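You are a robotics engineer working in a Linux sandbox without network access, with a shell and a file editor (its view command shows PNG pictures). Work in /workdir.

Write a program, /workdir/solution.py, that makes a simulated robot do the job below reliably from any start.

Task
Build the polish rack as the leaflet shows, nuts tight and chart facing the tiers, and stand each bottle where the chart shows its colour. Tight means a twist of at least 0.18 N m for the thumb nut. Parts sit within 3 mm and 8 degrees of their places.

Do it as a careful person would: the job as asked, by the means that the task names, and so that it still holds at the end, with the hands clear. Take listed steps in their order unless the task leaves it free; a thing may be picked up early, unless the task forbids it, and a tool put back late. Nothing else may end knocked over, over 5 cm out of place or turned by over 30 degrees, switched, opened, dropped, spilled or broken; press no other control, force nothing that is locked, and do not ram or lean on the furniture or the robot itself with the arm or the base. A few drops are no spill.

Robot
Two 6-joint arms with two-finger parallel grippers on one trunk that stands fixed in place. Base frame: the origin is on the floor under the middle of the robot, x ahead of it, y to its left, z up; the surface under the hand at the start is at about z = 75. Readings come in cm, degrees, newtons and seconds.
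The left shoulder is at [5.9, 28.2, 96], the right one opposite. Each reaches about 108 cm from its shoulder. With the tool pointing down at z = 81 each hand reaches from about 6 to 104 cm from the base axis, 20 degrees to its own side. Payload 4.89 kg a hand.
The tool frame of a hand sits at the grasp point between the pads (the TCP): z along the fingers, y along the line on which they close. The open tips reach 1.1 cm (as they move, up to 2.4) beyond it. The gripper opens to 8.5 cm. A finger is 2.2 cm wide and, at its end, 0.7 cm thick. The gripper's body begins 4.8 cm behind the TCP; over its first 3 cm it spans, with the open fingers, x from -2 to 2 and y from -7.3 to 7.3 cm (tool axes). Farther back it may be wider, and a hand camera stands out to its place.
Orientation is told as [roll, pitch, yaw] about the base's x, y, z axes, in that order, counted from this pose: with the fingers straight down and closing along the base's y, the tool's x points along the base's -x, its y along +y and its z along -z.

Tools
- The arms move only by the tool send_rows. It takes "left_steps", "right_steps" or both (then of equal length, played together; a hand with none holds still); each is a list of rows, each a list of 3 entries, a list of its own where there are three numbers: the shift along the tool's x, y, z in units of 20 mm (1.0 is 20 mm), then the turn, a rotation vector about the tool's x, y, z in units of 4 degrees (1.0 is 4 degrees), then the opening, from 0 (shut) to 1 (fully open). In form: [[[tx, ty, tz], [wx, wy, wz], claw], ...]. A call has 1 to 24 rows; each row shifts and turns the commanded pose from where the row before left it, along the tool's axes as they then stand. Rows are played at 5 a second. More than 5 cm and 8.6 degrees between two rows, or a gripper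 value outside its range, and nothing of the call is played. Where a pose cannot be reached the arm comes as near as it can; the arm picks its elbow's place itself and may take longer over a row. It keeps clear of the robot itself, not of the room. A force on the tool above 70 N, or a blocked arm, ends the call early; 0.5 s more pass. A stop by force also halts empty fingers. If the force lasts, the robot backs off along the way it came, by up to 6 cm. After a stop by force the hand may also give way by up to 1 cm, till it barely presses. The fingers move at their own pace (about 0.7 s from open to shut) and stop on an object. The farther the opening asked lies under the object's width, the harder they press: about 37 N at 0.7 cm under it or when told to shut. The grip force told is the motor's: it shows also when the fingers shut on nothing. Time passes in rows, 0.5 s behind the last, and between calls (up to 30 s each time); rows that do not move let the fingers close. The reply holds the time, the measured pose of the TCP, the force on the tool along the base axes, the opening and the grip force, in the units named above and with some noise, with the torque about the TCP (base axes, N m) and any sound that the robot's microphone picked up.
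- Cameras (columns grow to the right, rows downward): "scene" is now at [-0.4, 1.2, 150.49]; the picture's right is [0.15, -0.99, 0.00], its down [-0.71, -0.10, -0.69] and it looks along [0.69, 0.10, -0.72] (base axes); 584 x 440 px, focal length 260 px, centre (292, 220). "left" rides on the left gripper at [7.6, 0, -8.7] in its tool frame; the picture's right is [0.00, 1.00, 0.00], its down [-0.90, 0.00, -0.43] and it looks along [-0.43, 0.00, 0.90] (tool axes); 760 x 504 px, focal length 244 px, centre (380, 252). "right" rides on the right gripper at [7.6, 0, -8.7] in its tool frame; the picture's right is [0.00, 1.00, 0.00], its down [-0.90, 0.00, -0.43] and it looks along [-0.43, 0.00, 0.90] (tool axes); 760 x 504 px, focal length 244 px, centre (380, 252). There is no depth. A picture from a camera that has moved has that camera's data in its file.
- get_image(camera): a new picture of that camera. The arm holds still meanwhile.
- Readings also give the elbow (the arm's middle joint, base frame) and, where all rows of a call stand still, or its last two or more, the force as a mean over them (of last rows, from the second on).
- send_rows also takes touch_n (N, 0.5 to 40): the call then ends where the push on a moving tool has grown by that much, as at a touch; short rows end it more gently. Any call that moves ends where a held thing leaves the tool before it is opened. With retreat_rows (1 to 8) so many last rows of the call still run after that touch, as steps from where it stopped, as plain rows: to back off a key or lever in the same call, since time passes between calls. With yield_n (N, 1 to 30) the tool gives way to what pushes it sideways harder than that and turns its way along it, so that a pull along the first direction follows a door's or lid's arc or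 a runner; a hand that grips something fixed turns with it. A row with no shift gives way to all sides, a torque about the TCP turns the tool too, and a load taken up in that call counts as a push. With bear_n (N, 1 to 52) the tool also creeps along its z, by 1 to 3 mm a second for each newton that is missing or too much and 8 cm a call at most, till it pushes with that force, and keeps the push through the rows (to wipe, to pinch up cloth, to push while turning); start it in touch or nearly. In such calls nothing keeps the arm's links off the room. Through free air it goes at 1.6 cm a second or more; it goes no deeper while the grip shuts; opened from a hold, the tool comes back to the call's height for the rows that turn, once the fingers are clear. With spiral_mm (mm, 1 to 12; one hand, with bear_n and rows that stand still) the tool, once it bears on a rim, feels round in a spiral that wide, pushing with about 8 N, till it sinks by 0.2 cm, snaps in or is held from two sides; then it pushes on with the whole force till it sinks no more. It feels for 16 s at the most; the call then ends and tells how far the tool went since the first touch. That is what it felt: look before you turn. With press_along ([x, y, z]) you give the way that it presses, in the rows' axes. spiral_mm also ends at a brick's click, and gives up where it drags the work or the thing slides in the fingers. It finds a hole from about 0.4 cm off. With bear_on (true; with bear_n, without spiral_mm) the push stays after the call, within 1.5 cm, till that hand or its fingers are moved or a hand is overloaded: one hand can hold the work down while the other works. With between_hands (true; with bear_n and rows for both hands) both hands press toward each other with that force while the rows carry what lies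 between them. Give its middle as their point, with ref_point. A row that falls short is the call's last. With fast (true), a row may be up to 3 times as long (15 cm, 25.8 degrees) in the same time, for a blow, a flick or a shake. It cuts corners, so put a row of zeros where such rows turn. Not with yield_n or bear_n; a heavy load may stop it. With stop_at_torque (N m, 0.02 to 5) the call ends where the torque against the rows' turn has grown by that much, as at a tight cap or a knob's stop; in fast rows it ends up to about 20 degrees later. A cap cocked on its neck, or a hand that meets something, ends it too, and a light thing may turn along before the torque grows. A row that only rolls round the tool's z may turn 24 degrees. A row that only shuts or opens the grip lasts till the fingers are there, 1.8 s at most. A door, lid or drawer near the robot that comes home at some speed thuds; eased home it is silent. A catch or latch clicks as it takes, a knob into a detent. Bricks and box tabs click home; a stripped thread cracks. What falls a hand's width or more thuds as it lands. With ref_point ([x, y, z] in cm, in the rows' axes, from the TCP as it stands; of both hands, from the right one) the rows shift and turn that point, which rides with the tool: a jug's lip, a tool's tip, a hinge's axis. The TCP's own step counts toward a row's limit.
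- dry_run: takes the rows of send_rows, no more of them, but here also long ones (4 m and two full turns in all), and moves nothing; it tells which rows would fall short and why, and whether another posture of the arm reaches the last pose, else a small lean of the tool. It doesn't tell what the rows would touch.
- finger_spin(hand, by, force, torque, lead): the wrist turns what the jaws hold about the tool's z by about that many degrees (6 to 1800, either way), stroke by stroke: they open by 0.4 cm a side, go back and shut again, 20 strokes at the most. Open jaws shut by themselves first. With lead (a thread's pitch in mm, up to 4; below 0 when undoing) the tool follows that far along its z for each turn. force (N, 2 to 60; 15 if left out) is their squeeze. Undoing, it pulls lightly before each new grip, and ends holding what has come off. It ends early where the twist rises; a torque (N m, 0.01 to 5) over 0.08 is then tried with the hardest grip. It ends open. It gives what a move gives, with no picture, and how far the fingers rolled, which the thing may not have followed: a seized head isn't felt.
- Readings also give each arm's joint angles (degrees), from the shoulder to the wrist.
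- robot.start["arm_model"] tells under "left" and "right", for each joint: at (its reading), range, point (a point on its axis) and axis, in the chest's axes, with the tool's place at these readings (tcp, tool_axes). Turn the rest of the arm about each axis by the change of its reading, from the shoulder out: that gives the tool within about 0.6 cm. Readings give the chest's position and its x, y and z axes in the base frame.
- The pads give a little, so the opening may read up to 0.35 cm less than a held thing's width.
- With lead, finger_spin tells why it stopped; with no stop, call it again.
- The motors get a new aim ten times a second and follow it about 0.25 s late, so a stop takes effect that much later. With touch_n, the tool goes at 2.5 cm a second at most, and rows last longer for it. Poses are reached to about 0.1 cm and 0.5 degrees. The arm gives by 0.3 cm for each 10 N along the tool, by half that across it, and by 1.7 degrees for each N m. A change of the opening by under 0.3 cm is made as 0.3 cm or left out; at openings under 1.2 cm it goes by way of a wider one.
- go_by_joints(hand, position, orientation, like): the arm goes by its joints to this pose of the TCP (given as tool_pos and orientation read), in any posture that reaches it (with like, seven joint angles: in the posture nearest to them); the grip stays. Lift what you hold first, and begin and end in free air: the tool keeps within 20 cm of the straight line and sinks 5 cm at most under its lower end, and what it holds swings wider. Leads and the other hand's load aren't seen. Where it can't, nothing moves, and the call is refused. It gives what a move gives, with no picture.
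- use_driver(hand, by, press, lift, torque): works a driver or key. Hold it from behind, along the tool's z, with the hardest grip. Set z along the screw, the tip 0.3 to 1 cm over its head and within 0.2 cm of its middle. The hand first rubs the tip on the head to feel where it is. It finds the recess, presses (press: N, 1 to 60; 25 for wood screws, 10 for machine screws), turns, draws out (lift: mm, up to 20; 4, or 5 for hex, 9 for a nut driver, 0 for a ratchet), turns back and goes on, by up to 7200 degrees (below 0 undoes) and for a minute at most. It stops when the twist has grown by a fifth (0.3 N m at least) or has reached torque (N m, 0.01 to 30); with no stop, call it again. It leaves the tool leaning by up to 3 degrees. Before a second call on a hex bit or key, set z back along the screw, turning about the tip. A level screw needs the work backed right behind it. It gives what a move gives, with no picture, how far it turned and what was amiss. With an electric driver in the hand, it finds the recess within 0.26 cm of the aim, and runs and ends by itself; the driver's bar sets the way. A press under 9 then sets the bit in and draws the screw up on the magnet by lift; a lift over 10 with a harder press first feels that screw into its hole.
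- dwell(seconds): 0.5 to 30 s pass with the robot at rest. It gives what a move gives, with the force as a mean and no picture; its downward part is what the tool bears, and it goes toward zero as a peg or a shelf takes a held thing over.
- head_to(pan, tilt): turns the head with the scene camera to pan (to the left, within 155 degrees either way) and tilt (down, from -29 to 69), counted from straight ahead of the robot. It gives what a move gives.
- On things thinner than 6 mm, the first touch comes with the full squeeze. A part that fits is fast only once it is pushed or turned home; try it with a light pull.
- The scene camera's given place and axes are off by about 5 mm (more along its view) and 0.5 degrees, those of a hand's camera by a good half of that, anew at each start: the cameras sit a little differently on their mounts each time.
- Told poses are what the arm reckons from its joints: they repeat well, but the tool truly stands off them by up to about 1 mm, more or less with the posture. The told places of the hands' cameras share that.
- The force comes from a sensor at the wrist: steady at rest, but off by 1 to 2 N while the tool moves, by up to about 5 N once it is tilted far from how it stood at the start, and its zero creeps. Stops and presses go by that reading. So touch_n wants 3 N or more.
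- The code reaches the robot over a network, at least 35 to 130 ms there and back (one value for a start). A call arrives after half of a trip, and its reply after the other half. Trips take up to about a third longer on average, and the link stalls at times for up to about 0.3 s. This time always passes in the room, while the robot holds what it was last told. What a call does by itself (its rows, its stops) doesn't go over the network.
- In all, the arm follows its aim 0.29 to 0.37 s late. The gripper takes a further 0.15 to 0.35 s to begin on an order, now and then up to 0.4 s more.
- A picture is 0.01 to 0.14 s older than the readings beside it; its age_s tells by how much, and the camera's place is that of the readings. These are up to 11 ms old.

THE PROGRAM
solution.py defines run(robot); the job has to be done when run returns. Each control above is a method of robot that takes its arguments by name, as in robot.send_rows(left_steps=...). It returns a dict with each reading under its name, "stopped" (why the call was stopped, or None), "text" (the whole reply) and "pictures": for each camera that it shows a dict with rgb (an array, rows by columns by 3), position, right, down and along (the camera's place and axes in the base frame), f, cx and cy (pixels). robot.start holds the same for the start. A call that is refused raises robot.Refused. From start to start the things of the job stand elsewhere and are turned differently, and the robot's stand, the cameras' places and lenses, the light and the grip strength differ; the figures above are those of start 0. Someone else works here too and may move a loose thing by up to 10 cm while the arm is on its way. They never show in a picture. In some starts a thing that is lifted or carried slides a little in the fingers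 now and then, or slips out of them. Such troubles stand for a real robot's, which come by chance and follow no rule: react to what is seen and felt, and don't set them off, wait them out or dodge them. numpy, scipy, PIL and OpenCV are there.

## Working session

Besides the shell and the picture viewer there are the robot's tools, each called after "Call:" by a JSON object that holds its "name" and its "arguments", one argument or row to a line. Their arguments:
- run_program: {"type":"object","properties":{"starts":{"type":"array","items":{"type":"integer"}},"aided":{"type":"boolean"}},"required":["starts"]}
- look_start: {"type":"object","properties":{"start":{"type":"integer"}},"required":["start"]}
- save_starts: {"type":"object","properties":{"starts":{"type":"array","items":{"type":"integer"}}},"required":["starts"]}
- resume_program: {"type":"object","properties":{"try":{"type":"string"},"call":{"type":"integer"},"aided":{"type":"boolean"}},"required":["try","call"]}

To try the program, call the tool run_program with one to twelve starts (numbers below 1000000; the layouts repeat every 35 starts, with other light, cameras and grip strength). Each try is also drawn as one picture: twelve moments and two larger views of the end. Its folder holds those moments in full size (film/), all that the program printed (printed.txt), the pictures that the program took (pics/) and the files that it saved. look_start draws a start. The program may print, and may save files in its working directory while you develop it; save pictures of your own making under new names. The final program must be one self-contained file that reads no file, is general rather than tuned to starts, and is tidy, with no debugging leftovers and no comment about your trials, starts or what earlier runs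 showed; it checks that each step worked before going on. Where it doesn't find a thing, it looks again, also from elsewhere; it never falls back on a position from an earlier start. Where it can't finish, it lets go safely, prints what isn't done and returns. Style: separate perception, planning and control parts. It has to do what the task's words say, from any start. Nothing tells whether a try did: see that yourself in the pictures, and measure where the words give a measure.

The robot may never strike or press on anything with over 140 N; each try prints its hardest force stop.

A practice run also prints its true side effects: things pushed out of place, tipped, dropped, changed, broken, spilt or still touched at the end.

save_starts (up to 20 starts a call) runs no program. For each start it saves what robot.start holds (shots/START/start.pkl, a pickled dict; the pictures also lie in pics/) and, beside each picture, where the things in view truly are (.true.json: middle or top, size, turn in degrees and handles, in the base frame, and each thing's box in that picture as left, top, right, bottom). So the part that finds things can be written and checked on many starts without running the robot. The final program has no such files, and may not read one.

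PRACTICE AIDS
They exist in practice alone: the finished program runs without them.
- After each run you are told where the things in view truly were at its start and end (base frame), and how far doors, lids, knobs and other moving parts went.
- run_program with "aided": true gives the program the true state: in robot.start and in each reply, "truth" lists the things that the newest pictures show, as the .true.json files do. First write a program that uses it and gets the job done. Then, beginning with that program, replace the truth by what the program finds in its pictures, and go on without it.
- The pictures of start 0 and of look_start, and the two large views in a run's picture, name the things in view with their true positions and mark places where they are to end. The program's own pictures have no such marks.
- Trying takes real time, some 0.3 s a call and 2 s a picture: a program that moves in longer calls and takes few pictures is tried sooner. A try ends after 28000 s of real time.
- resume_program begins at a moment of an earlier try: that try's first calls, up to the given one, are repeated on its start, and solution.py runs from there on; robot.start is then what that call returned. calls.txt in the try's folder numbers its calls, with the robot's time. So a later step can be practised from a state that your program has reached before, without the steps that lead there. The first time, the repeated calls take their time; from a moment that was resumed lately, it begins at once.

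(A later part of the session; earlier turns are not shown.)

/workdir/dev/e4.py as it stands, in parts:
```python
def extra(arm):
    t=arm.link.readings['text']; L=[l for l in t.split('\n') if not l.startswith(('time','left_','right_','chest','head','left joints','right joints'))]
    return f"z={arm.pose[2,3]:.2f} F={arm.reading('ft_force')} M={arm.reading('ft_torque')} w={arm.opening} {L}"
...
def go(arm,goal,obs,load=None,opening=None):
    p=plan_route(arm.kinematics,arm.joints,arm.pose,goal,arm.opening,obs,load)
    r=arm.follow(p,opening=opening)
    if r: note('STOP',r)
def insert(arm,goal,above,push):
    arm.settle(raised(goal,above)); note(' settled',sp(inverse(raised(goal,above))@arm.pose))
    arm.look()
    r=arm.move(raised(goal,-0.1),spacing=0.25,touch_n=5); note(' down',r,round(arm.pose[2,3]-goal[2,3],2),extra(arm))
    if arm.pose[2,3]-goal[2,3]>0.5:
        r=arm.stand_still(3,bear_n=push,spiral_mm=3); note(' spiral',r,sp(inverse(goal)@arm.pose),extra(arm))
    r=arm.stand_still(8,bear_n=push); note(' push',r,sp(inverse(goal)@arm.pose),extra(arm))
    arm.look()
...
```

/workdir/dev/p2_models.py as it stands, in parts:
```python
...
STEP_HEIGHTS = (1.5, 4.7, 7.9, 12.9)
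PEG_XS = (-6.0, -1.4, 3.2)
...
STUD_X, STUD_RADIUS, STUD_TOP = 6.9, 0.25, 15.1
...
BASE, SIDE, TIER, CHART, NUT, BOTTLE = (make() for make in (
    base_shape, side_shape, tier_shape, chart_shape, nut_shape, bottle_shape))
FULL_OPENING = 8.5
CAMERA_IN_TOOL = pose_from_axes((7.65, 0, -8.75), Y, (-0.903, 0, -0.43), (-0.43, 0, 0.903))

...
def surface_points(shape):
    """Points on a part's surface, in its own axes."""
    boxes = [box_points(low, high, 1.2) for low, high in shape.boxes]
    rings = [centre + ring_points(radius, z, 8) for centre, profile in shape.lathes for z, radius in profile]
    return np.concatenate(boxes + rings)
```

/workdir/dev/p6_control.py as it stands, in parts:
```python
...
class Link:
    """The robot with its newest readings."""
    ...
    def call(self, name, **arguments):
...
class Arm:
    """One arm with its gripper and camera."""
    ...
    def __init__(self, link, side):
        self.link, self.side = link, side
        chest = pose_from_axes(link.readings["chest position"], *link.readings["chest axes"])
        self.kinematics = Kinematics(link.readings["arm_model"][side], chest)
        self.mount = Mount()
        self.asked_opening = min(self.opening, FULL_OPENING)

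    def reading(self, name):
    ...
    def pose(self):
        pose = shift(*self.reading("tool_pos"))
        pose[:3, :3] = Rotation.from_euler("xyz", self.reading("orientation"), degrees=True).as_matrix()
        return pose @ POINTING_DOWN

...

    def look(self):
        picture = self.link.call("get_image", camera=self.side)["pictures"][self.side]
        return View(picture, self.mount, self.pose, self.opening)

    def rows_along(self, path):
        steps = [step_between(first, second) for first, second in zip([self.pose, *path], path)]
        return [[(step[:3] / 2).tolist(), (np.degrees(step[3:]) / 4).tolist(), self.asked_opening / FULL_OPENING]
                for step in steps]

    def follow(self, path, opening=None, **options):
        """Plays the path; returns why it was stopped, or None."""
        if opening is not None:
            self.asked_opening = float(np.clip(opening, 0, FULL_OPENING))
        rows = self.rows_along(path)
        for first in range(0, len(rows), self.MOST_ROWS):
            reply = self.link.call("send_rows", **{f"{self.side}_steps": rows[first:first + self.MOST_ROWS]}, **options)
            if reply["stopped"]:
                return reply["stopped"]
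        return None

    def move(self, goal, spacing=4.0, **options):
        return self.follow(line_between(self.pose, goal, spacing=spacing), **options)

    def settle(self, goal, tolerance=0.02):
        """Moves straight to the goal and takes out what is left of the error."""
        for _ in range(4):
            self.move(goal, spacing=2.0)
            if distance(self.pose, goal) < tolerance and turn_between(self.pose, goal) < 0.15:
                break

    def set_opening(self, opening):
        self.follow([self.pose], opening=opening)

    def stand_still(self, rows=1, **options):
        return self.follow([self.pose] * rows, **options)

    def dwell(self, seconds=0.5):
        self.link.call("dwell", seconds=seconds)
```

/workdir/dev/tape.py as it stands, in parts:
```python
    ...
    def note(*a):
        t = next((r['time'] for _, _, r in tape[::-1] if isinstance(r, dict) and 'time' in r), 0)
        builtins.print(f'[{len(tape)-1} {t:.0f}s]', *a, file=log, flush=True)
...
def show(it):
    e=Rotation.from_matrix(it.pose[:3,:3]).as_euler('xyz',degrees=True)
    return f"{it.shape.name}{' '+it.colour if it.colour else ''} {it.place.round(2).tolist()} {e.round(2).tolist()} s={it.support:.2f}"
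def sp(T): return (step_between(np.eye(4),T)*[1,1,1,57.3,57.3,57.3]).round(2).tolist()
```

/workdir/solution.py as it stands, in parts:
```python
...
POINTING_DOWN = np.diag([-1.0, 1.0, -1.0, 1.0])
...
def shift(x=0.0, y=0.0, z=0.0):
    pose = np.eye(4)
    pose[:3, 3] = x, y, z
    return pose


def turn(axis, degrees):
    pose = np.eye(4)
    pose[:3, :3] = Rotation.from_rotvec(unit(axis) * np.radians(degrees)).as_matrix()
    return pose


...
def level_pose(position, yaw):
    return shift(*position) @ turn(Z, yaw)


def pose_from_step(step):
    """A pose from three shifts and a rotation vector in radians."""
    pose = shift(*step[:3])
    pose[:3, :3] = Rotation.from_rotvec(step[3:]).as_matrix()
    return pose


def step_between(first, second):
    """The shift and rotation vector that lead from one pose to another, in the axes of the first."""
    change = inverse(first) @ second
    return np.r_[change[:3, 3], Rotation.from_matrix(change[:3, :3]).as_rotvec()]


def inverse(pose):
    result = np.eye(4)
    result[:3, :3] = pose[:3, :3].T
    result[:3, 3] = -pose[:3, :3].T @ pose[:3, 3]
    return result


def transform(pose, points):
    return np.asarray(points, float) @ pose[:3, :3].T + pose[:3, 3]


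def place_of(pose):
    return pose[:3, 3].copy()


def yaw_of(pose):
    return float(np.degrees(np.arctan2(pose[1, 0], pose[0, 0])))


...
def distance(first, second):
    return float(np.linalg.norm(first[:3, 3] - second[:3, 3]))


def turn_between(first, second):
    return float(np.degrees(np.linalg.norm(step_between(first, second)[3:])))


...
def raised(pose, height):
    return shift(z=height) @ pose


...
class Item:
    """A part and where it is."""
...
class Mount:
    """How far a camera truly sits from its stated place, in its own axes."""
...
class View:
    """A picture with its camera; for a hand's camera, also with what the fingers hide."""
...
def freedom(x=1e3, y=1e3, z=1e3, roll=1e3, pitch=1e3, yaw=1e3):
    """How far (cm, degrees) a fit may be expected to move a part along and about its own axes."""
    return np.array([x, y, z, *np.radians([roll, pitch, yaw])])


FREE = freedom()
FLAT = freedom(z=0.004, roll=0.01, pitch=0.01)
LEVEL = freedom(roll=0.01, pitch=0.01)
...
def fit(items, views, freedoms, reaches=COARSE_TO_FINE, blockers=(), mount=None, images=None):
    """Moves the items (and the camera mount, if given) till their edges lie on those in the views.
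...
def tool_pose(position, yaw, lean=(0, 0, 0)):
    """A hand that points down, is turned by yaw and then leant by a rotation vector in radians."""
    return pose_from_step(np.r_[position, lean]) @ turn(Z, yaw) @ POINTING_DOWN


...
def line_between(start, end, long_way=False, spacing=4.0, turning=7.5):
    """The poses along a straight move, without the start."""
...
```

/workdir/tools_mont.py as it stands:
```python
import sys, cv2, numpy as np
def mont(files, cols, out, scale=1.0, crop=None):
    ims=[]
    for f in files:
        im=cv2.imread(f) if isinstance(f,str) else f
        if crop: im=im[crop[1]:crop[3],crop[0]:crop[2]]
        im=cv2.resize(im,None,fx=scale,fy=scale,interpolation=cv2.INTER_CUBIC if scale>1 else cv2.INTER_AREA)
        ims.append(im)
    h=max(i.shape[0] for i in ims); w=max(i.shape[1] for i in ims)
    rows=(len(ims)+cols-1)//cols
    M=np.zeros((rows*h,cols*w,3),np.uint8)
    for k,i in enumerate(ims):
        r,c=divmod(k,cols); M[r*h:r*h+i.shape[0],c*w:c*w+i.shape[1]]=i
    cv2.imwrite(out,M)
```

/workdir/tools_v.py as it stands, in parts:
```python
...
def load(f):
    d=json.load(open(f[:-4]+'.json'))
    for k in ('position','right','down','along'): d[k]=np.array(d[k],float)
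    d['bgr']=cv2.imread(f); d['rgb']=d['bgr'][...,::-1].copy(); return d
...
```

```bash
cd /workdir; python3 - <<'E'
s=open('dev/p6_control.py').read()
a=s.index("    def look(self):"); 
s=s[:a]+'''    def look(self):
        picture = self.link.call("get_image", camera=self.side)["pictures"][self.side]
        return View(picture, self.mount, self.pose, self.opening)

    def follow(self, path, opening=None, **options):
        """Plays the path; returns why it was stopped, or None."""
        if opening is not None:
            self.asked_opening = float(np.clip(opening, 0, FULL_OPENING))
        for first in range(0, len(path), self.MOST_ROWS):
            part = path[first:first + self.MOST_ROWS]
            steps = [step_between(before, after) for before, after in zip([self.aim, *part], part)]
            rows = [[(step[:3] / 2).tolist(), (np.degrees(step[3:]) / 4).tolist(), self.asked_opening / FULL_OPENING]
                    for step in steps]
            stopped = self.link.call("send_rows", **{f"{self.side}_steps": rows}, **options)["stopped"]
            self.track_aim(part[-1], trusted=not stopped and "bear_n" not in options)
            if stopped:
                return stopped
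        return None

    def track_aim(self, expected, trusted):
        """Keeps track of the commanded pose, about which the measured one scatters."""
        near = distance(expected, self.pose) < 0.25 and turn_between(expected, self.pose) < 1.0
        share = 0.2 if trusted and near else 1.0
        self.aim = expected @ pose_from_step(share * step_between(expected, self.pose))

    def move(self, goal, spacing=4.0, **options):
        return self.follow(line_between(self.aim, goal, spacing=spacing), **options)

    def set_opening(self, opening):
        self.follow([self.aim], opening=opening)

    def stand_still(self, rows=1, **options):
        return self.follow([self.aim] * rows, **options)

    def dwell(self, seconds=0.5):
        self.link.call("dwell", seconds=seconds)


'''
s=s.replace("        self.mount = Mount()\n","        self.mount = Mount()\n        self.aim = self.pose\n")
open('dev/p6_control.py','w').write(s)
s=open('dev/p2_models.py').read()
s=s.replace("(7.65, 0, -8.75)","(7.63, 0, -8.76)")
open('dev/p2_models.py','w').write(s)
import pickle
m=pickle.load(open('shots/0/start.pkl','rb'))['arm_model']
open('dev/armmodel.py','w').write('ARM_MODEL='+repr(m)+'\n')
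s=open('dev/e4.py').read()
h=s[:s.index('def insert')].replace('arm.joints,arm.pose','arm.joints,arm.aim').replace("{L}","{[l[:150] for l in L]}")
open('dev/ecommon.py','w').write(h+'''
def insert(arm,goal,above,push,seat=0.5):
    arm.move(raised(goal,above),spacing=1); arm.dwell(); note(' settled',sp(inverse(raised(goal,above))@arm.pose))
    r=arm.move(raised(goal,-0.1),spacing=0.25,touch_n=4); note(' down',bool(r),sp(inverse(goal)@arm.pose))
    if arm.pose[2,3]-goal[2,3]>seat:
        arm.look()
        r=arm.stand_still(3,bear_n=push,spiral_mm=3); note(' spiral',sp(inverse(goal)@arm.pose),extra(arm))
    r=arm.stand_still(6,bear_n=push); note(' push',r,sp(inverse(goal)@arm.pose),extra(arm))
''')
E
cat > dev/e5.py <<'E'
def run(robot):
    note(robot.start.keys()); robot.start.setdefault('arm_model',ARM_MODEL)
    link=Link(robot); L=Arm(link,'left'); R=Arm(link,'right')
    base=Item(BASE,level_pose((62.83,10.47,76.6),-1))
    sides=[Item(SIDE,base.pose@shift(0,y,0.06)) for y in (-8.3,8.3)]
    tiers=[Item(TIER,base.pose@shift(x,0,z+0.12)) for x,z in zip(PEG_XS,STEP_HEIGHTS)]
    bs=[Item(BOTTLE,level_pose((x,y,75.9),0)) for x,y in [(57.9,-24.7),(56.4,-7.5),(71.6,-11.2),(57.2,-18.5),(69.5,-4.9),(61.5,-12.7),(52.4,-12.9),(68.1,-18.9),(61.5,-6.5)]]
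    ch=Item(CHART,level_pose((61.5,-30.7,75.9),-90))
    nuts=[Item(NUT,level_pose((52.0,-25,75.9),0)),Item(NUT,level_pose((63.6,-21.45,75.9),0))]
    obs=[base,ch]+sides+tiers+bs+nuts
    V=[]
    for p,y in [((62,-24,100),-90),((60,-20,96),0),((62,-12,100),90),((60,8,104),0)]:
        go(R,tool_pose(p,y),obs); V.append(R.look())
        e=[sp(inverse(R.aim)@R.pose)]
        for k in range(2): R.dwell(); e.append(sp(inverse(R.aim)@R.pose))
        note(e)
    fit([base,ch]+tiers+nuts,V,[FLAT]*2+[FREE]*3+[FLAT]*2,mount=R.mount,blockers=obs); note('mount',sp(R.mount.error))
    for i in [base,ch]+nuts: note(show(i))
    note([sp(inverse(base.pose)@t.pose) for t in tiers])
    for by in (45,90,180):
        t=link.readings['time']; R.follow([R.aim],opening=2.6); r=link.call('finger_spin',hand='right',by=by,lead=0.8); note(by,r['time']-t,sp(inverse(R.aim)@R.pose),extra(R)); R.aim=R.pose
    grasp=shift(0,0,8.0)@turn(Z,90)@POINTING_DOWN
    go(R,raised(ch.pose@grasp,7),obs,opening=2.6)
    v=R.look(); fit([ch],[v],[FLAT],blockers=obs); note(show(ch))
    r=R.move(ch.pose@grasp,spacing=1,touch_n=8); R.set_opening(0); note('shut',r,extra(R))
    hold=inverse(R.pose)@ch.pose
    R.move(raised(R.aim,3),spacing=1)
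    rel=shift(STUD_X,0,STEP_HEIGHTS[3]+0.06)
    go(R,raised(base.pose@rel@grasp,3.2),[o for o in obs if o is not ch],load=transform(hold,surface_points(CHART)))
    v=R.look(); ch.pose=R.pose@hold
    fit([ch]+tiers+sides,[v],[FREE]+[FLAT]*3+[FREE]*2,blockers=obs); note('in hand',sp(grasp@inverse(R.pose)@ch.pose),ch.support,[sp(inverse(base.pose)@s.pose) for s in sides+tiers])
    hold=inverse(R.pose)@ch.pose
    stud=np.mean([transform(s.pose,(STUD_X,0,12.9)) for s in sides],axis=0); goal=base.pose@rel; note(stud-place_of(goal)); goal[:2,3]=stud[:2]
    insert(R,goal@inverse(hold),2.6,15)
    R.look()
    R.set_opening(2.6); R.move(raised(R.aim,8)); ch.pose=goal
    v=R.look(); fit([ch],[v],[FREE],blockers=obs); note('placed',sp(inverse(goal)@ch.pose),ch.support)
    nut=nuts[0]
    grasp=shift(0,0,3.0)@turn(Z,0)@POINTING_DOWN
    go(R,raised(nut.pose@grasp,6),obs,opening=3.8)
    v=R.look(); fit([nut],[v],[FLAT],blockers=obs); note(show(nut))
    r=R.move(nut.pose@grasp,spacing=1,touch_n=8); R.set_opening(0); note('shut',r,extra(R))
    hold=inverse(R.pose)@nut.pose
    R.move(raised(R.aim,3),spacing=1)
    top=ch.pose@shift(0,-8.3,2.2)@turn(Z,90)
    go(R,raised(top@grasp,1.5),[o for o in obs if o is not nut],load=transform(hold,surface_points(NUT)))
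    v=R.look(); nut.pose=R.pose@hold
    fit([nut,ch],[v],[freedom(.3,.05,.1,.1,1,.01),freedom(.3,.3,.02,.05,.05,.2)],blockers=obs); note('in hand',sp(grasp@inverse(R.pose)@nut.pose),nut.support,sp(inverse(goal)@ch.pose),ch.support)
    hold=inverse(R.pose)@nut.pose; top=ch.pose@shift(0,-8.3,2.2)@turn(Z,90); g=top@inverse(hold)
    R.move(raised(g,0.3),spacing=1)
    r=R.move(raised(g,-1.5),spacing=0.2,touch_n=4); note(' down',sp(inverse(g)@R.pose),extra(R)); R.look()
    r=R.stand_still(3,bear_n=8,spiral_mm=2); note(' spiral',sp(inverse(g)@R.pose),extra(R)); R.look()
    for by in (45,90,360):
        t=link.readings['time']; r=link.call('finger_spin',hand='right',by=by,lead=0.8,torque=0.25); note(by,r['time']-t,sp(inverse(g)@R.pose),extra(R)); R.aim=R.pose
        v=R.look(); fit([nut],[v],[LEVEL],blockers=[ch]); note(sp(inverse(top)@nut.pose),nut.support)
E
cat dev/p[0-9]*.py dev/armmodel.py dev/ecommon.py dev/e5.py dev/tape.py > solution.py; tail -2 runs/007_start0/calls.txt
```

```text
105 162.2 s get_image
106 165.7 s send_rows
```

Call:
{"name": "resume_program", "arguments": {
  "try": "007_start0",
  "call": 106
}}

```text
start 0: the program ran to its end; ended at 316 s after 57 calls; force stops 0; side effects: polish nut0 is still touched; polish chart is still touched; picture: runs/008_start0/film.png
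truly, at the start (base frame, cm): slotted rack base middle [62.8, 10.5, 75.8], turned -91.0 degrees; stepped side middle [67.0, 53.1, 84.4], turned -94.0 degrees; stepped side middle [66.7, 48.6, 84.4], turned -94.0 degrees; bottle tier middle [66.3, 42.7, 76.9], turned -5.0 degrees; bottle tier middle [65.8, 35.4, 76.9], turned -4.0 degrees; bottle tier middle [65.3, 28.1, 76.9], turned -3.0 degrees; gel polish bottle middle [57.9, -24.7, 79.5], turned -156.0 degrees; gel polish bottle middle [56.4, -7.5, 79.5], turned -132.0 degrees; gel polish bottle middle [71.6, -11.2, 79.5], turned -141.0 degrees; gel polish bottle middle [57.2, -18.5, 79.5], turned -172.0 degrees; gel polish bottle middle [69.5, -4.9, 79.5], turned -23.0 degrees; gel polish bottle middle [61.5, -12.7, 79.5], turned -98.0 degrees; gel polish bottle middle [52.4, -12.9, 79.5], turned 59.0 degrees; gel polish bottle middle [68.1, -18.9, 79.5], turned -74.0 degrees; gel polish bottle middle [61.5, -6.5, 79.5], turned -110.0 degrees; colour chart middle [61.5, -30.7, 81.1], turned 180.0 degrees
truly, at the end (base frame, cm): slotted rack base middle [62.9, 10.5, 75.8], turned -91.0 degrees; stepped side middle [63.4, 18.9, 84.1], turned -91.0 degrees; stepped side middle [63.3, 2.3, 84.2], turned -91.0 degrees; bottle tier middle [66.7, 10.5, 85.9], turned -91.0 degrees; bottle tier middle [61.9, 10.5, 83.0], turned -91.0 degrees; bottle tier middle [57.1, 10.6, 80.1], turned -91.0 degrees; gel polish bottle middle [57.9, -24.7, 79.5], turned -156.0 degrees; gel polish bottle middle [56.4, -7.5, 79.5], turned -132.0 degrees; gel polish bottle middle [71.6, -11.2, 79.5], turned -141.0 degrees; gel polish bottle middle [57.2, -18.5, 79.5], turned -172.0 degrees; gel polish bottle middle [69.5, -4.9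, 79.5], turned -23.0 degrees; gel polish bottle middle [61.5, -12.7, 79.5], turned -98.0 degrees; gel polish bottle middle [52.4, -12.9, 79.5], turned 59.0 degrees; gel polish bottle middle [68.1, -18.9, 79.5], turned -74.0 degrees; gel polish bottle middle [61.5, -6.5, 79.5], turned -110.0 degrees; colour chart middle [72.2, 10.6, 95.0], turned -90.0 degrees
```

```bash
cd /workdir; d=$(ls -d runs/* | tail -1); cut -c1-520 $d/log.txt
```

```text
[0 166s] dict_keys(['stopped', 'text', 'time', 'left_tool_pos', 'left_orientation', 'left_ft_force', 'left_ft_torque', 'left_gripper_width', 'left_grip_force', 'left_joint angles', 'left_elbow', 'right_tool_pos', 'right_orientation', 'right_ft_force', 'right_ft_torque', 'right_gripper_width', 'right_grip_force', 'right_joint angles', 'right_elbow', "left joints allow a turn about the tool's z of", 'chest position', 'chest axes', 'head pan, tilt', 'pictures', 'arm_model'])
[4 171s] [[-0.04, -0.01, 0.05, 0.24, -0.08, 0.0], [-0.05, -0.02, 0.04, 0.14, -0.08, -0.2], [-0.05, -0.02, 0.04, 0.14, -0.08, -0.2]]
[8 177s] [[-0.02, -0.02, 0.1, 0.08, -0.08, -0.08], [-0.01, -0.0, 0.08, 0.08, -0.08, 0.02], [-0.01, -0.0, 0.08, 0.08, -0.08, 0.02]]
[12 183s] [[0.02, -0.07, 0.0, 0.08, 0.08, 0.08], [0.02, -0.06, 0.01, 0.08, -0.02, 0.18], [0.02, -0.06, 0.01, 0.08, -0.02, 0.18]]
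[16 188s] [[-0.06, 0.0, 0.04, -0.08, 0.08, 0.24], [-0.07, -0.01, 0.05, -0.08, 0.08, 0.14], [-0.07, -0.02, 0.05, -0.08, 0.08, 0.14]]
[16 188s] mount [-0.09, -0.09, -0.18, 0.0, -0.11, 0.07]
[16 188s] base [62.84, 10.45, 76.6] [0.0, 0.0, -1.08] s=0.97
[16 188s] chart [61.5, -30.73, 75.9] [-0.0, -0.0, -90.0] s=0.90
[16 188s] nut [52.0, -25.06, 75.9] [0.0, -0.0, -0.0] s=0.92
[16 188s] nut [63.58, -21.45, 75.9] [0.0, 0.0, -0.0] s=0.94
[16 188s] [[-5.95, 0.0, 1.65, 0.06, -0.11, -0.04], [-1.4, -0.01, 4.84, 0.14, -0.28, 0.29], [3.27, 0.03, 8.02, 0.08, -0.72, 0.09]]
[18 194s] 45 5.900000000000006 [-0.05, -0.01, 0.03, -0.14, 0.06, 0.11] z=103.95 F=[ 0.7 -0.9  0.1] M=[0.1 0.1 0. ] w=0.0 ['fingers rolled: 0.0', 'strokes: 0', 'stopped: the jaws are shut, and hold nothing']
[20 198s] 90 4.199999999999989 [0.0, 0.0, 0.0, 0.0, 0.0, 0.0] z=103.95 F=[ 0.5 -0.7 -0.2] M=[ 0.07  0.07 -0.01] w=0.0 ['fingers rolled: 0.0', 'strokes: 0', 'stopped: the jaws are shut, and hold nothing']
[22 202s] 180 3.9000000000000057 [0.0, 0.0, 0.0, 0.0, 0.0, 0.0] z=103.95 F=[ 0.5 -1.  -0.1] M=[ 0.12  0.09 -0.01] w=0.0 ['fingers rolled: 0.0', 'strokes: 0', 'stopped: the jaws are shut, and hold nothing']
[24 205s] chart [61.49, -30.73, 75.9] [-0.0, -0.0, -90.02] s=0.96
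[26 211s] shut None z=84.01 F=[0.5 0.1 0.1] M=[-0.01  0.08 -0.01] w=0.6 []
[29 216s] in hand [0.01, -0.1, 0.3, 1.68, 0.19, 0.16] 0.864406779661017 [[0.0, -8.28, 0.06, -0.0, -0.0, 0.08], [-0.02, 8.32, 0.06, -0.0, -0.0, 0.08], [-5.96, 0.06, 1.65, 0.06, -0.11, 0.07], [-1.39, 0.02, 4.85, 0.14, -0.28, 0.33], [3.26, 0.05, 8.02, 0.08, -0.72, 0.04]]
[29 216s] [-0.00939176  0.0251405   0.00023225]
[31 219s]  settled [-0.02, 0.04, -0.03, 0.12, 0.12, -0.25]
[32 222s]  down True [-0.03, 0.04, -0.64, 0.22, -0.28, -0.25]
[34 239s]  spiral [0.3, 0.04, -0.42, 0.3, -0.18, 0.25] z=97.68 F=[2.2 1.  6.9] M=[-0.13 -0.04  0.09] w=0.6 ['the right tool went since the first touch: [-0.01, -0.23, -0.02]']
[35 241s]  push None [0.23, 0.0, -0.41, 0.32, -0.18, -0.15] z=97.67 F=[ 1.6  0.8 13.7] M=[-0.05  0.19 -0.22] w=0.6 []
[39 245s] placed [0.0, -0.09, 0.12, 0.37, -0.0, -0.07] 0.9365671641791045
[41 250s] nut [52.02, -25.05, 75.9] [0.0, 0.0, -0.0] s=0.90
[43 254s] shut None z=79.10 F=[ 0.5 -0.3  0.9] M=[0.01 0.04 0.  ] w=2.65 []
[46 260s] in hand [-0.03, -0.02, -0.22, 0.01, 0.5, -0.3] 0.7727272727272727 [-0.0, -0.14, 0.12, 0.37, -0.0, -0.07] 0.7272727272727273
[48 262s]  down [-0.0, -0.08, 0.07, -0.01, 0.27, 0.24] z=94.97 F=[ 0.9 -0.8  0.9] M=[ 0.08  0.11 -0.01] w=2.65 ["stopped in row 5 (right hand): the force on the tool changed by as much as was asked; the commanded pose now lies on the row's line, as far along as t"]
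[50 280s]  spiral [-0.14, -0.17, 0.08, -0.2, 0.07, 0.94] z=94.97 F=[-1.9 -1.2  8. ] M=[0.14 0.06 0.  ] w=2.65 ['the right tool went since the first touch: [0.13, 0.09, 0.0]']
[52 286s] 45 6.300000000000011 [-0.1, -0.16, 0.52, -0.14, 0.09, 44.85] z=94.53 F=[0.1 0.  0. ] M=[-0.05  0.01 -0.03] w=3.92 ['fingers rolled: 45.0', 'strokes: 1']
[53 286s] [0.12, -0.05, 1.17, 0.01, 0.67, -0.24] 0.16304347826086957
[54 302s] 90 16.30000000000001 [-0.14, -0.12, 0.55, 0.93, -0.43, 95.94] z=94.50 F=[-0.8 -0.8  0.6] M=[0.06 0.05 0.04] w=3.96 ['fingers rolled: 70.0', 'strokes: 2', 'stopped: the twist at the wrist rose to the torque asked for']
[55 302s] [0.16, -0.45, 0.67, 0.01, 0.67, -0.24] 0.30434782608695654
[56 316s] 360 13.5 [-0.2, -0.04, 0.41, 1.85, -2.26, 117.69] z=94.64 F=[-0.4 -0.8 -0.4] M=[0.06 0.06 0.04] w=4.05 ['fingers rolled: 21.0', 'strokes: 2', 'stopped: the twist at the wrist rose to the torque asked for']
[57 316s] [0.06, -0.55, 0.54, 0.01, 0.67, -0.24] 0.2391304347826087
```

```bash
cd /workdir; d=runs/008_start0; ls $d/pics | grep png | tail -9 | tr '\n' ' '; python3 -c "
from tools_mont import *
import glob
fr=sorted(glob.glob('$d/pics/*_right.png'))
ims=[cv2.imread(f)[60:400,180:580] for f in [fr[i] for i in (-11,-9,-6,-4,-3,-1)]]
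mont(ims,3,'tmp/m.png',1.5)
"
```

```text
172_right.png 175_right.png 177_right.png 183_right.png 186_right.png 189_right.png 191_right.png 194_right.png 196_right.png 
```

View /workdir/tmp/m.png

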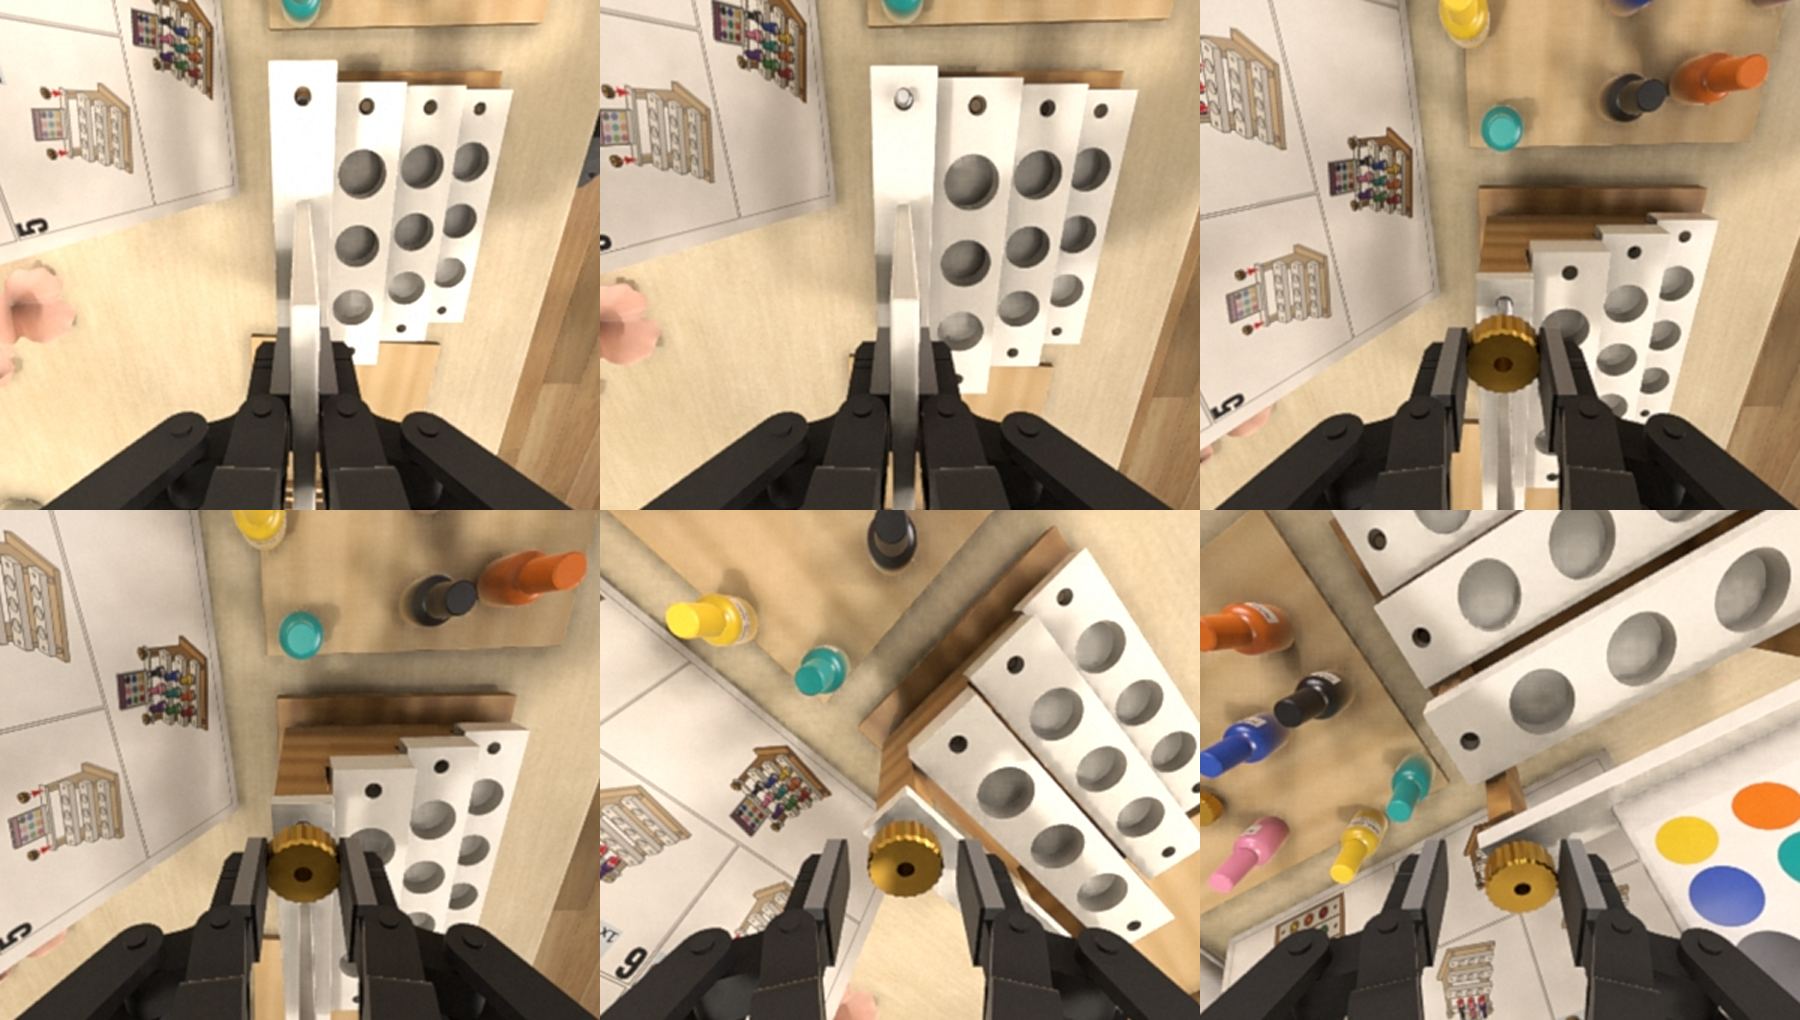

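```bash
cd /workdir
sed -n '154,158p' runs/008_start0/calls.txt
cat > dev/e6.py <<'E'
def run(robot):
    link=Link(robot); L=Arm(link,'left'); R=Arm(link,'right')
    R.mount.error=pose_from_step(np.array([-0.09,-0.09,-0.18,0,-.0019,.0012]))
    R.asked_opening=0
    base=Item(BASE,level_pose((62.83,10.47,76.6),-1))
    ch=Item(CHART,base.pose@shift(6.9,0,13.05))
    top=ch.pose@shift(0,-8.3,2.1)@turn(Z,90)
    nut=Item(NUT,R.pose@POINTING_DOWN@shift(z=-3.2))
    def see():
        v=R.look(); fit([nut],[v],[LEVEL],blockers=[ch]); note('nut',sp(inverse(top)@nut.pose)[:3],round(nut.support,2),'hand',sp(inverse(top)@R.pose@POINTING_DOWN))
    see()
    R.follow([R.aim@turn(Z,-22),R.aim@turn(Z,-44)],bear_n=4); note(extra(R))
    R.follow([R.aim@turn(Z,a) for a in (22,44,66,88)],bear_n=4); note(extra(R))
    R.set_opening(3.4); see()
    for k in range(12):
        t=link.readings['time']
        p=nut.place+[0,0,3.05]; y=yaw_of(top)
        mid=tool_pose(p,y); path=line_between(R.aim,mid@turn(Z,44))
        R.follow(path); path=[]; 
        for n in range(6):
            R.follow([mid@turn(Z,a) for a in (22,0,-22,-44)]); R.set_opening(2.0); a=extra(R)
            r=R.follow([mid@turn(Z,a)@shift(z=0.005*(a+44)/22) for a in (-22,0,22,44)],stop_at_torque=0.1); mid=mid@shift(z=0.02)
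            if n in (0,5) or r: note(a,'|',extra(R))
            R.set_opening(3.4)
            if r: break
        note('dt',link.readings['time']-t); see()
        if r or k==2: break
    R.follow(line_between(R.aim,tool_pose(nut.place+[0,0,3.05],y)@turn(Z,-20)))
    t=link.readings['time']; g=R.pose; r=link.call('finger_spin',hand='right',by=60,lead=0.8,torque=0.25); note(r['time']-t,sp(inverse(g)@R.pose),extra(R)); see()
E
cat dev/p[0-9]*.py dev/ecommon.py dev/e6.py dev/tape.py > solution.py
```

```text
154 262.3 s send_rows
155 262.5 s get_image
156 279.9 s send_rows
157 280.0 s get_image
158 286.2 s finger_spin
```

Call:
{"name": "resume_program", "arguments": {
  "try": "008_start0",
  "call": 154
}}

```text
start 0: the program ran to its end; ended at 392 s after 86 calls; force stops 0; side effects: none; picture: runs/009_start0/film.png
truly, at the start (base frame, cm): slotted rack base middle [62.8, 10.5, 75.8], turned -91.0 degrees; stepped side middle [67.0, 53.1, 84.4], turned -94.0 degrees; stepped side middle [66.7, 48.6, 84.4], turned -94.0 degrees; bottle tier middle [66.3, 42.7, 76.9], turned -5.0 degrees; bottle tier middle [65.8, 35.4, 76.9], turned -4.0 degrees; bottle tier middle [65.3, 28.1, 76.9], turned -3.0 degrees; gel polish bottle middle [57.9, -24.7, 79.5], turned -156.0 degrees; gel polish bottle middle [56.4, -7.5, 79.5], turned -132.0 degrees; gel polish bottle middle [71.6, -11.2, 79.5], turned -141.0 degrees; gel polish bottle middle [57.2, -18.5, 79.5], turned -172.0 degrees; gel polish bottle middle [69.5, -4.9, 79.5], turned -23.0 degrees; gel polish bottle middle [61.5, -12.7, 79.5], turned -98.0 degrees; gel polish bottle middle [52.4, -12.9, 79.5], turned 59.0 degrees; gel polish bottle middle [68.1, -18.9, 79.5], turned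 -74.0 degrees; gel polish bottle middle [61.5, -6.5, 79.5], turned -110.0 degrees; colour chart middle [61.5, -30.7, 81.1], turned 180.0 degrees
truly, at the end (base frame, cm): slotted rack base middle [62.9, 10.5, 75.8], turned -91.0 degrees; stepped side middle [63.0, 18.8, 83.6], turned -91.0 degrees; stepped side middle [62.8, 2.2, 83.6], turned -91.0 degrees; bottle tier middle [66.1, 10.5, 85.6], turned -91.0 degrees; bottle tier middle [61.5, 10.5, 82.4], turned -91.0 degrees; bottle tier middle [56.9, 10.6, 79.2], turned -91.0 degrees; gel polish bottle middle [57.9, -24.7, 79.5], turned -156.0 degrees; gel polish bottle middle [56.4, -7.5, 79.5], turned -132.0 degrees; gel polish bottle middle [71.6, -11.2, 79.5], turned -141.0 degrees; gel polish bottle middle [57.2, -18.5, 79.5], turned -172.0 degrees; gel polish bottle middle [69.5, -4.9, 79.5], turned -23.0 degrees; gel polish bottle middle [61.5, -12.7, 79.5], turned -98.0 degrees; gel polish bottle middle [52.4, -12.9, 79.5], turned 59.0 degrees; gel polish bottle middle [68.1, -18.9, 79.5], turned -74.0 degrees; gel polish bottle middle [61.5, -6.5, 79.5], turned -110.0 degrees; colour chart middle [69.7, 10.4, 94.8], turned -91.0 degrees
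```

```bash
cd /workdir; d=$(ls -d runs/* | tail -1); cut -c1-420 $d/log.txt
```

```text
[1 262s] nut [-0.16, -0.05, 0.03] 0.93 hand [-0.17, 0.0, 3.23, -0.0, -0.6, -0.1]
[2 264s] z=94.98 F=[ 1.6 -0.3  2.3] M=[ 0.11  0.11 -0.03] w=2.65 []
[3 265s] z=94.18 F=[ 0.9 -0.3  2.4] M=[-0.01  0.15  0.02] w=2.65 []
[5 267s] nut [0.31, -0.46, -1.11] 0.27 hand [-0.15, 0.0, 2.32, 0.19, -0.63, -44.0]
[9 273s] z=93.64 F=[-1.1 -1.   0.1] M=[ 0.05  0.22 -0.02] w=2.72 [] | z=93.64 F=[ 0.6 -1.4 -0.1] M=[-0.04  0.14  0.01] w=2.67 []
[29 305s] z=93.65 F=[-1.2 -0.9  2.9] M=[0.01 0.24 0.  ] w=2.65 [] | z=93.63 F=[-0.1 -1.5  1.8] M=[-0.15  0.07  0.02] w=2.6 []
[30 306s] dt 39.19999999999999
[31 306s] nut [0.06, -0.08, -0.87] 0.8 hand [0.35, -0.43, 1.81, -0.19, 0.08, -44.0]
[35 312s] z=93.92 F=[ 0.6 -0.5 -0.7] M=[ 0.04  0.12 -0.02] w=2.6 [] | z=93.90 F=[-0.1 -0.5  0. ] M=[0.02 0.08 0.01] w=2.6 []
[55 343s] z=93.87 F=[ 0.4 -0.4  0. ] M=[ 0.03  0.03 -0.01] w=2.67 [] | z=93.82 F=[ 0.3 -0.2  2.3] M=[0.   0.09 0.  ] w=2.67 []
[56 345s] dt 38.700000000000045
[57 345s] nut [0.07, -0.1, -1.0] 0.77 hand [0.05, -0.04, 1.99, 0.1, -0.04, -44.0]
[61 350s] z=93.81 F=[ 0.2 -0.7  0.3] M=[ 0.06  0.05 -0.01] w=2.67 [] | z=93.79 F=[-0.2 -0.8 -0.1] M=[0.1 0.1 0. ] w=2.67 []
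[81 380s] z=93.71 F=[ 0.4 -1.   0.1] M=[ 0.15  0.08 -0.01] w=2.67 [] | z=93.69 F=[ 0.5 -0.2 -0.4] M=[0.01 0.07 0.02] w=2.67 []
[82 382s] dt 37.599999999999966
[83 382s] nut [0.01, -0.05, -1.03] 0.71 hand [0.08, -0.07, 1.94, -0.23, -0.02, -43.8]
[85 392s] 7.100000000000023 [-0.02, 0.05, 0.02, 0.1, 0.1, 59.9] z=93.79 F=[ 0.7  0.  -0.2] M=[-0.03  0.08 -0.01] w=4.07 ['fingers rolled: 60.0', 'strokes: 1']
[86 392s] nut [-0.01, -0.05, -1.02] 0.75 hand [0.01, -0.04, 2.04, -0.13, -0.06, -40.0]
```

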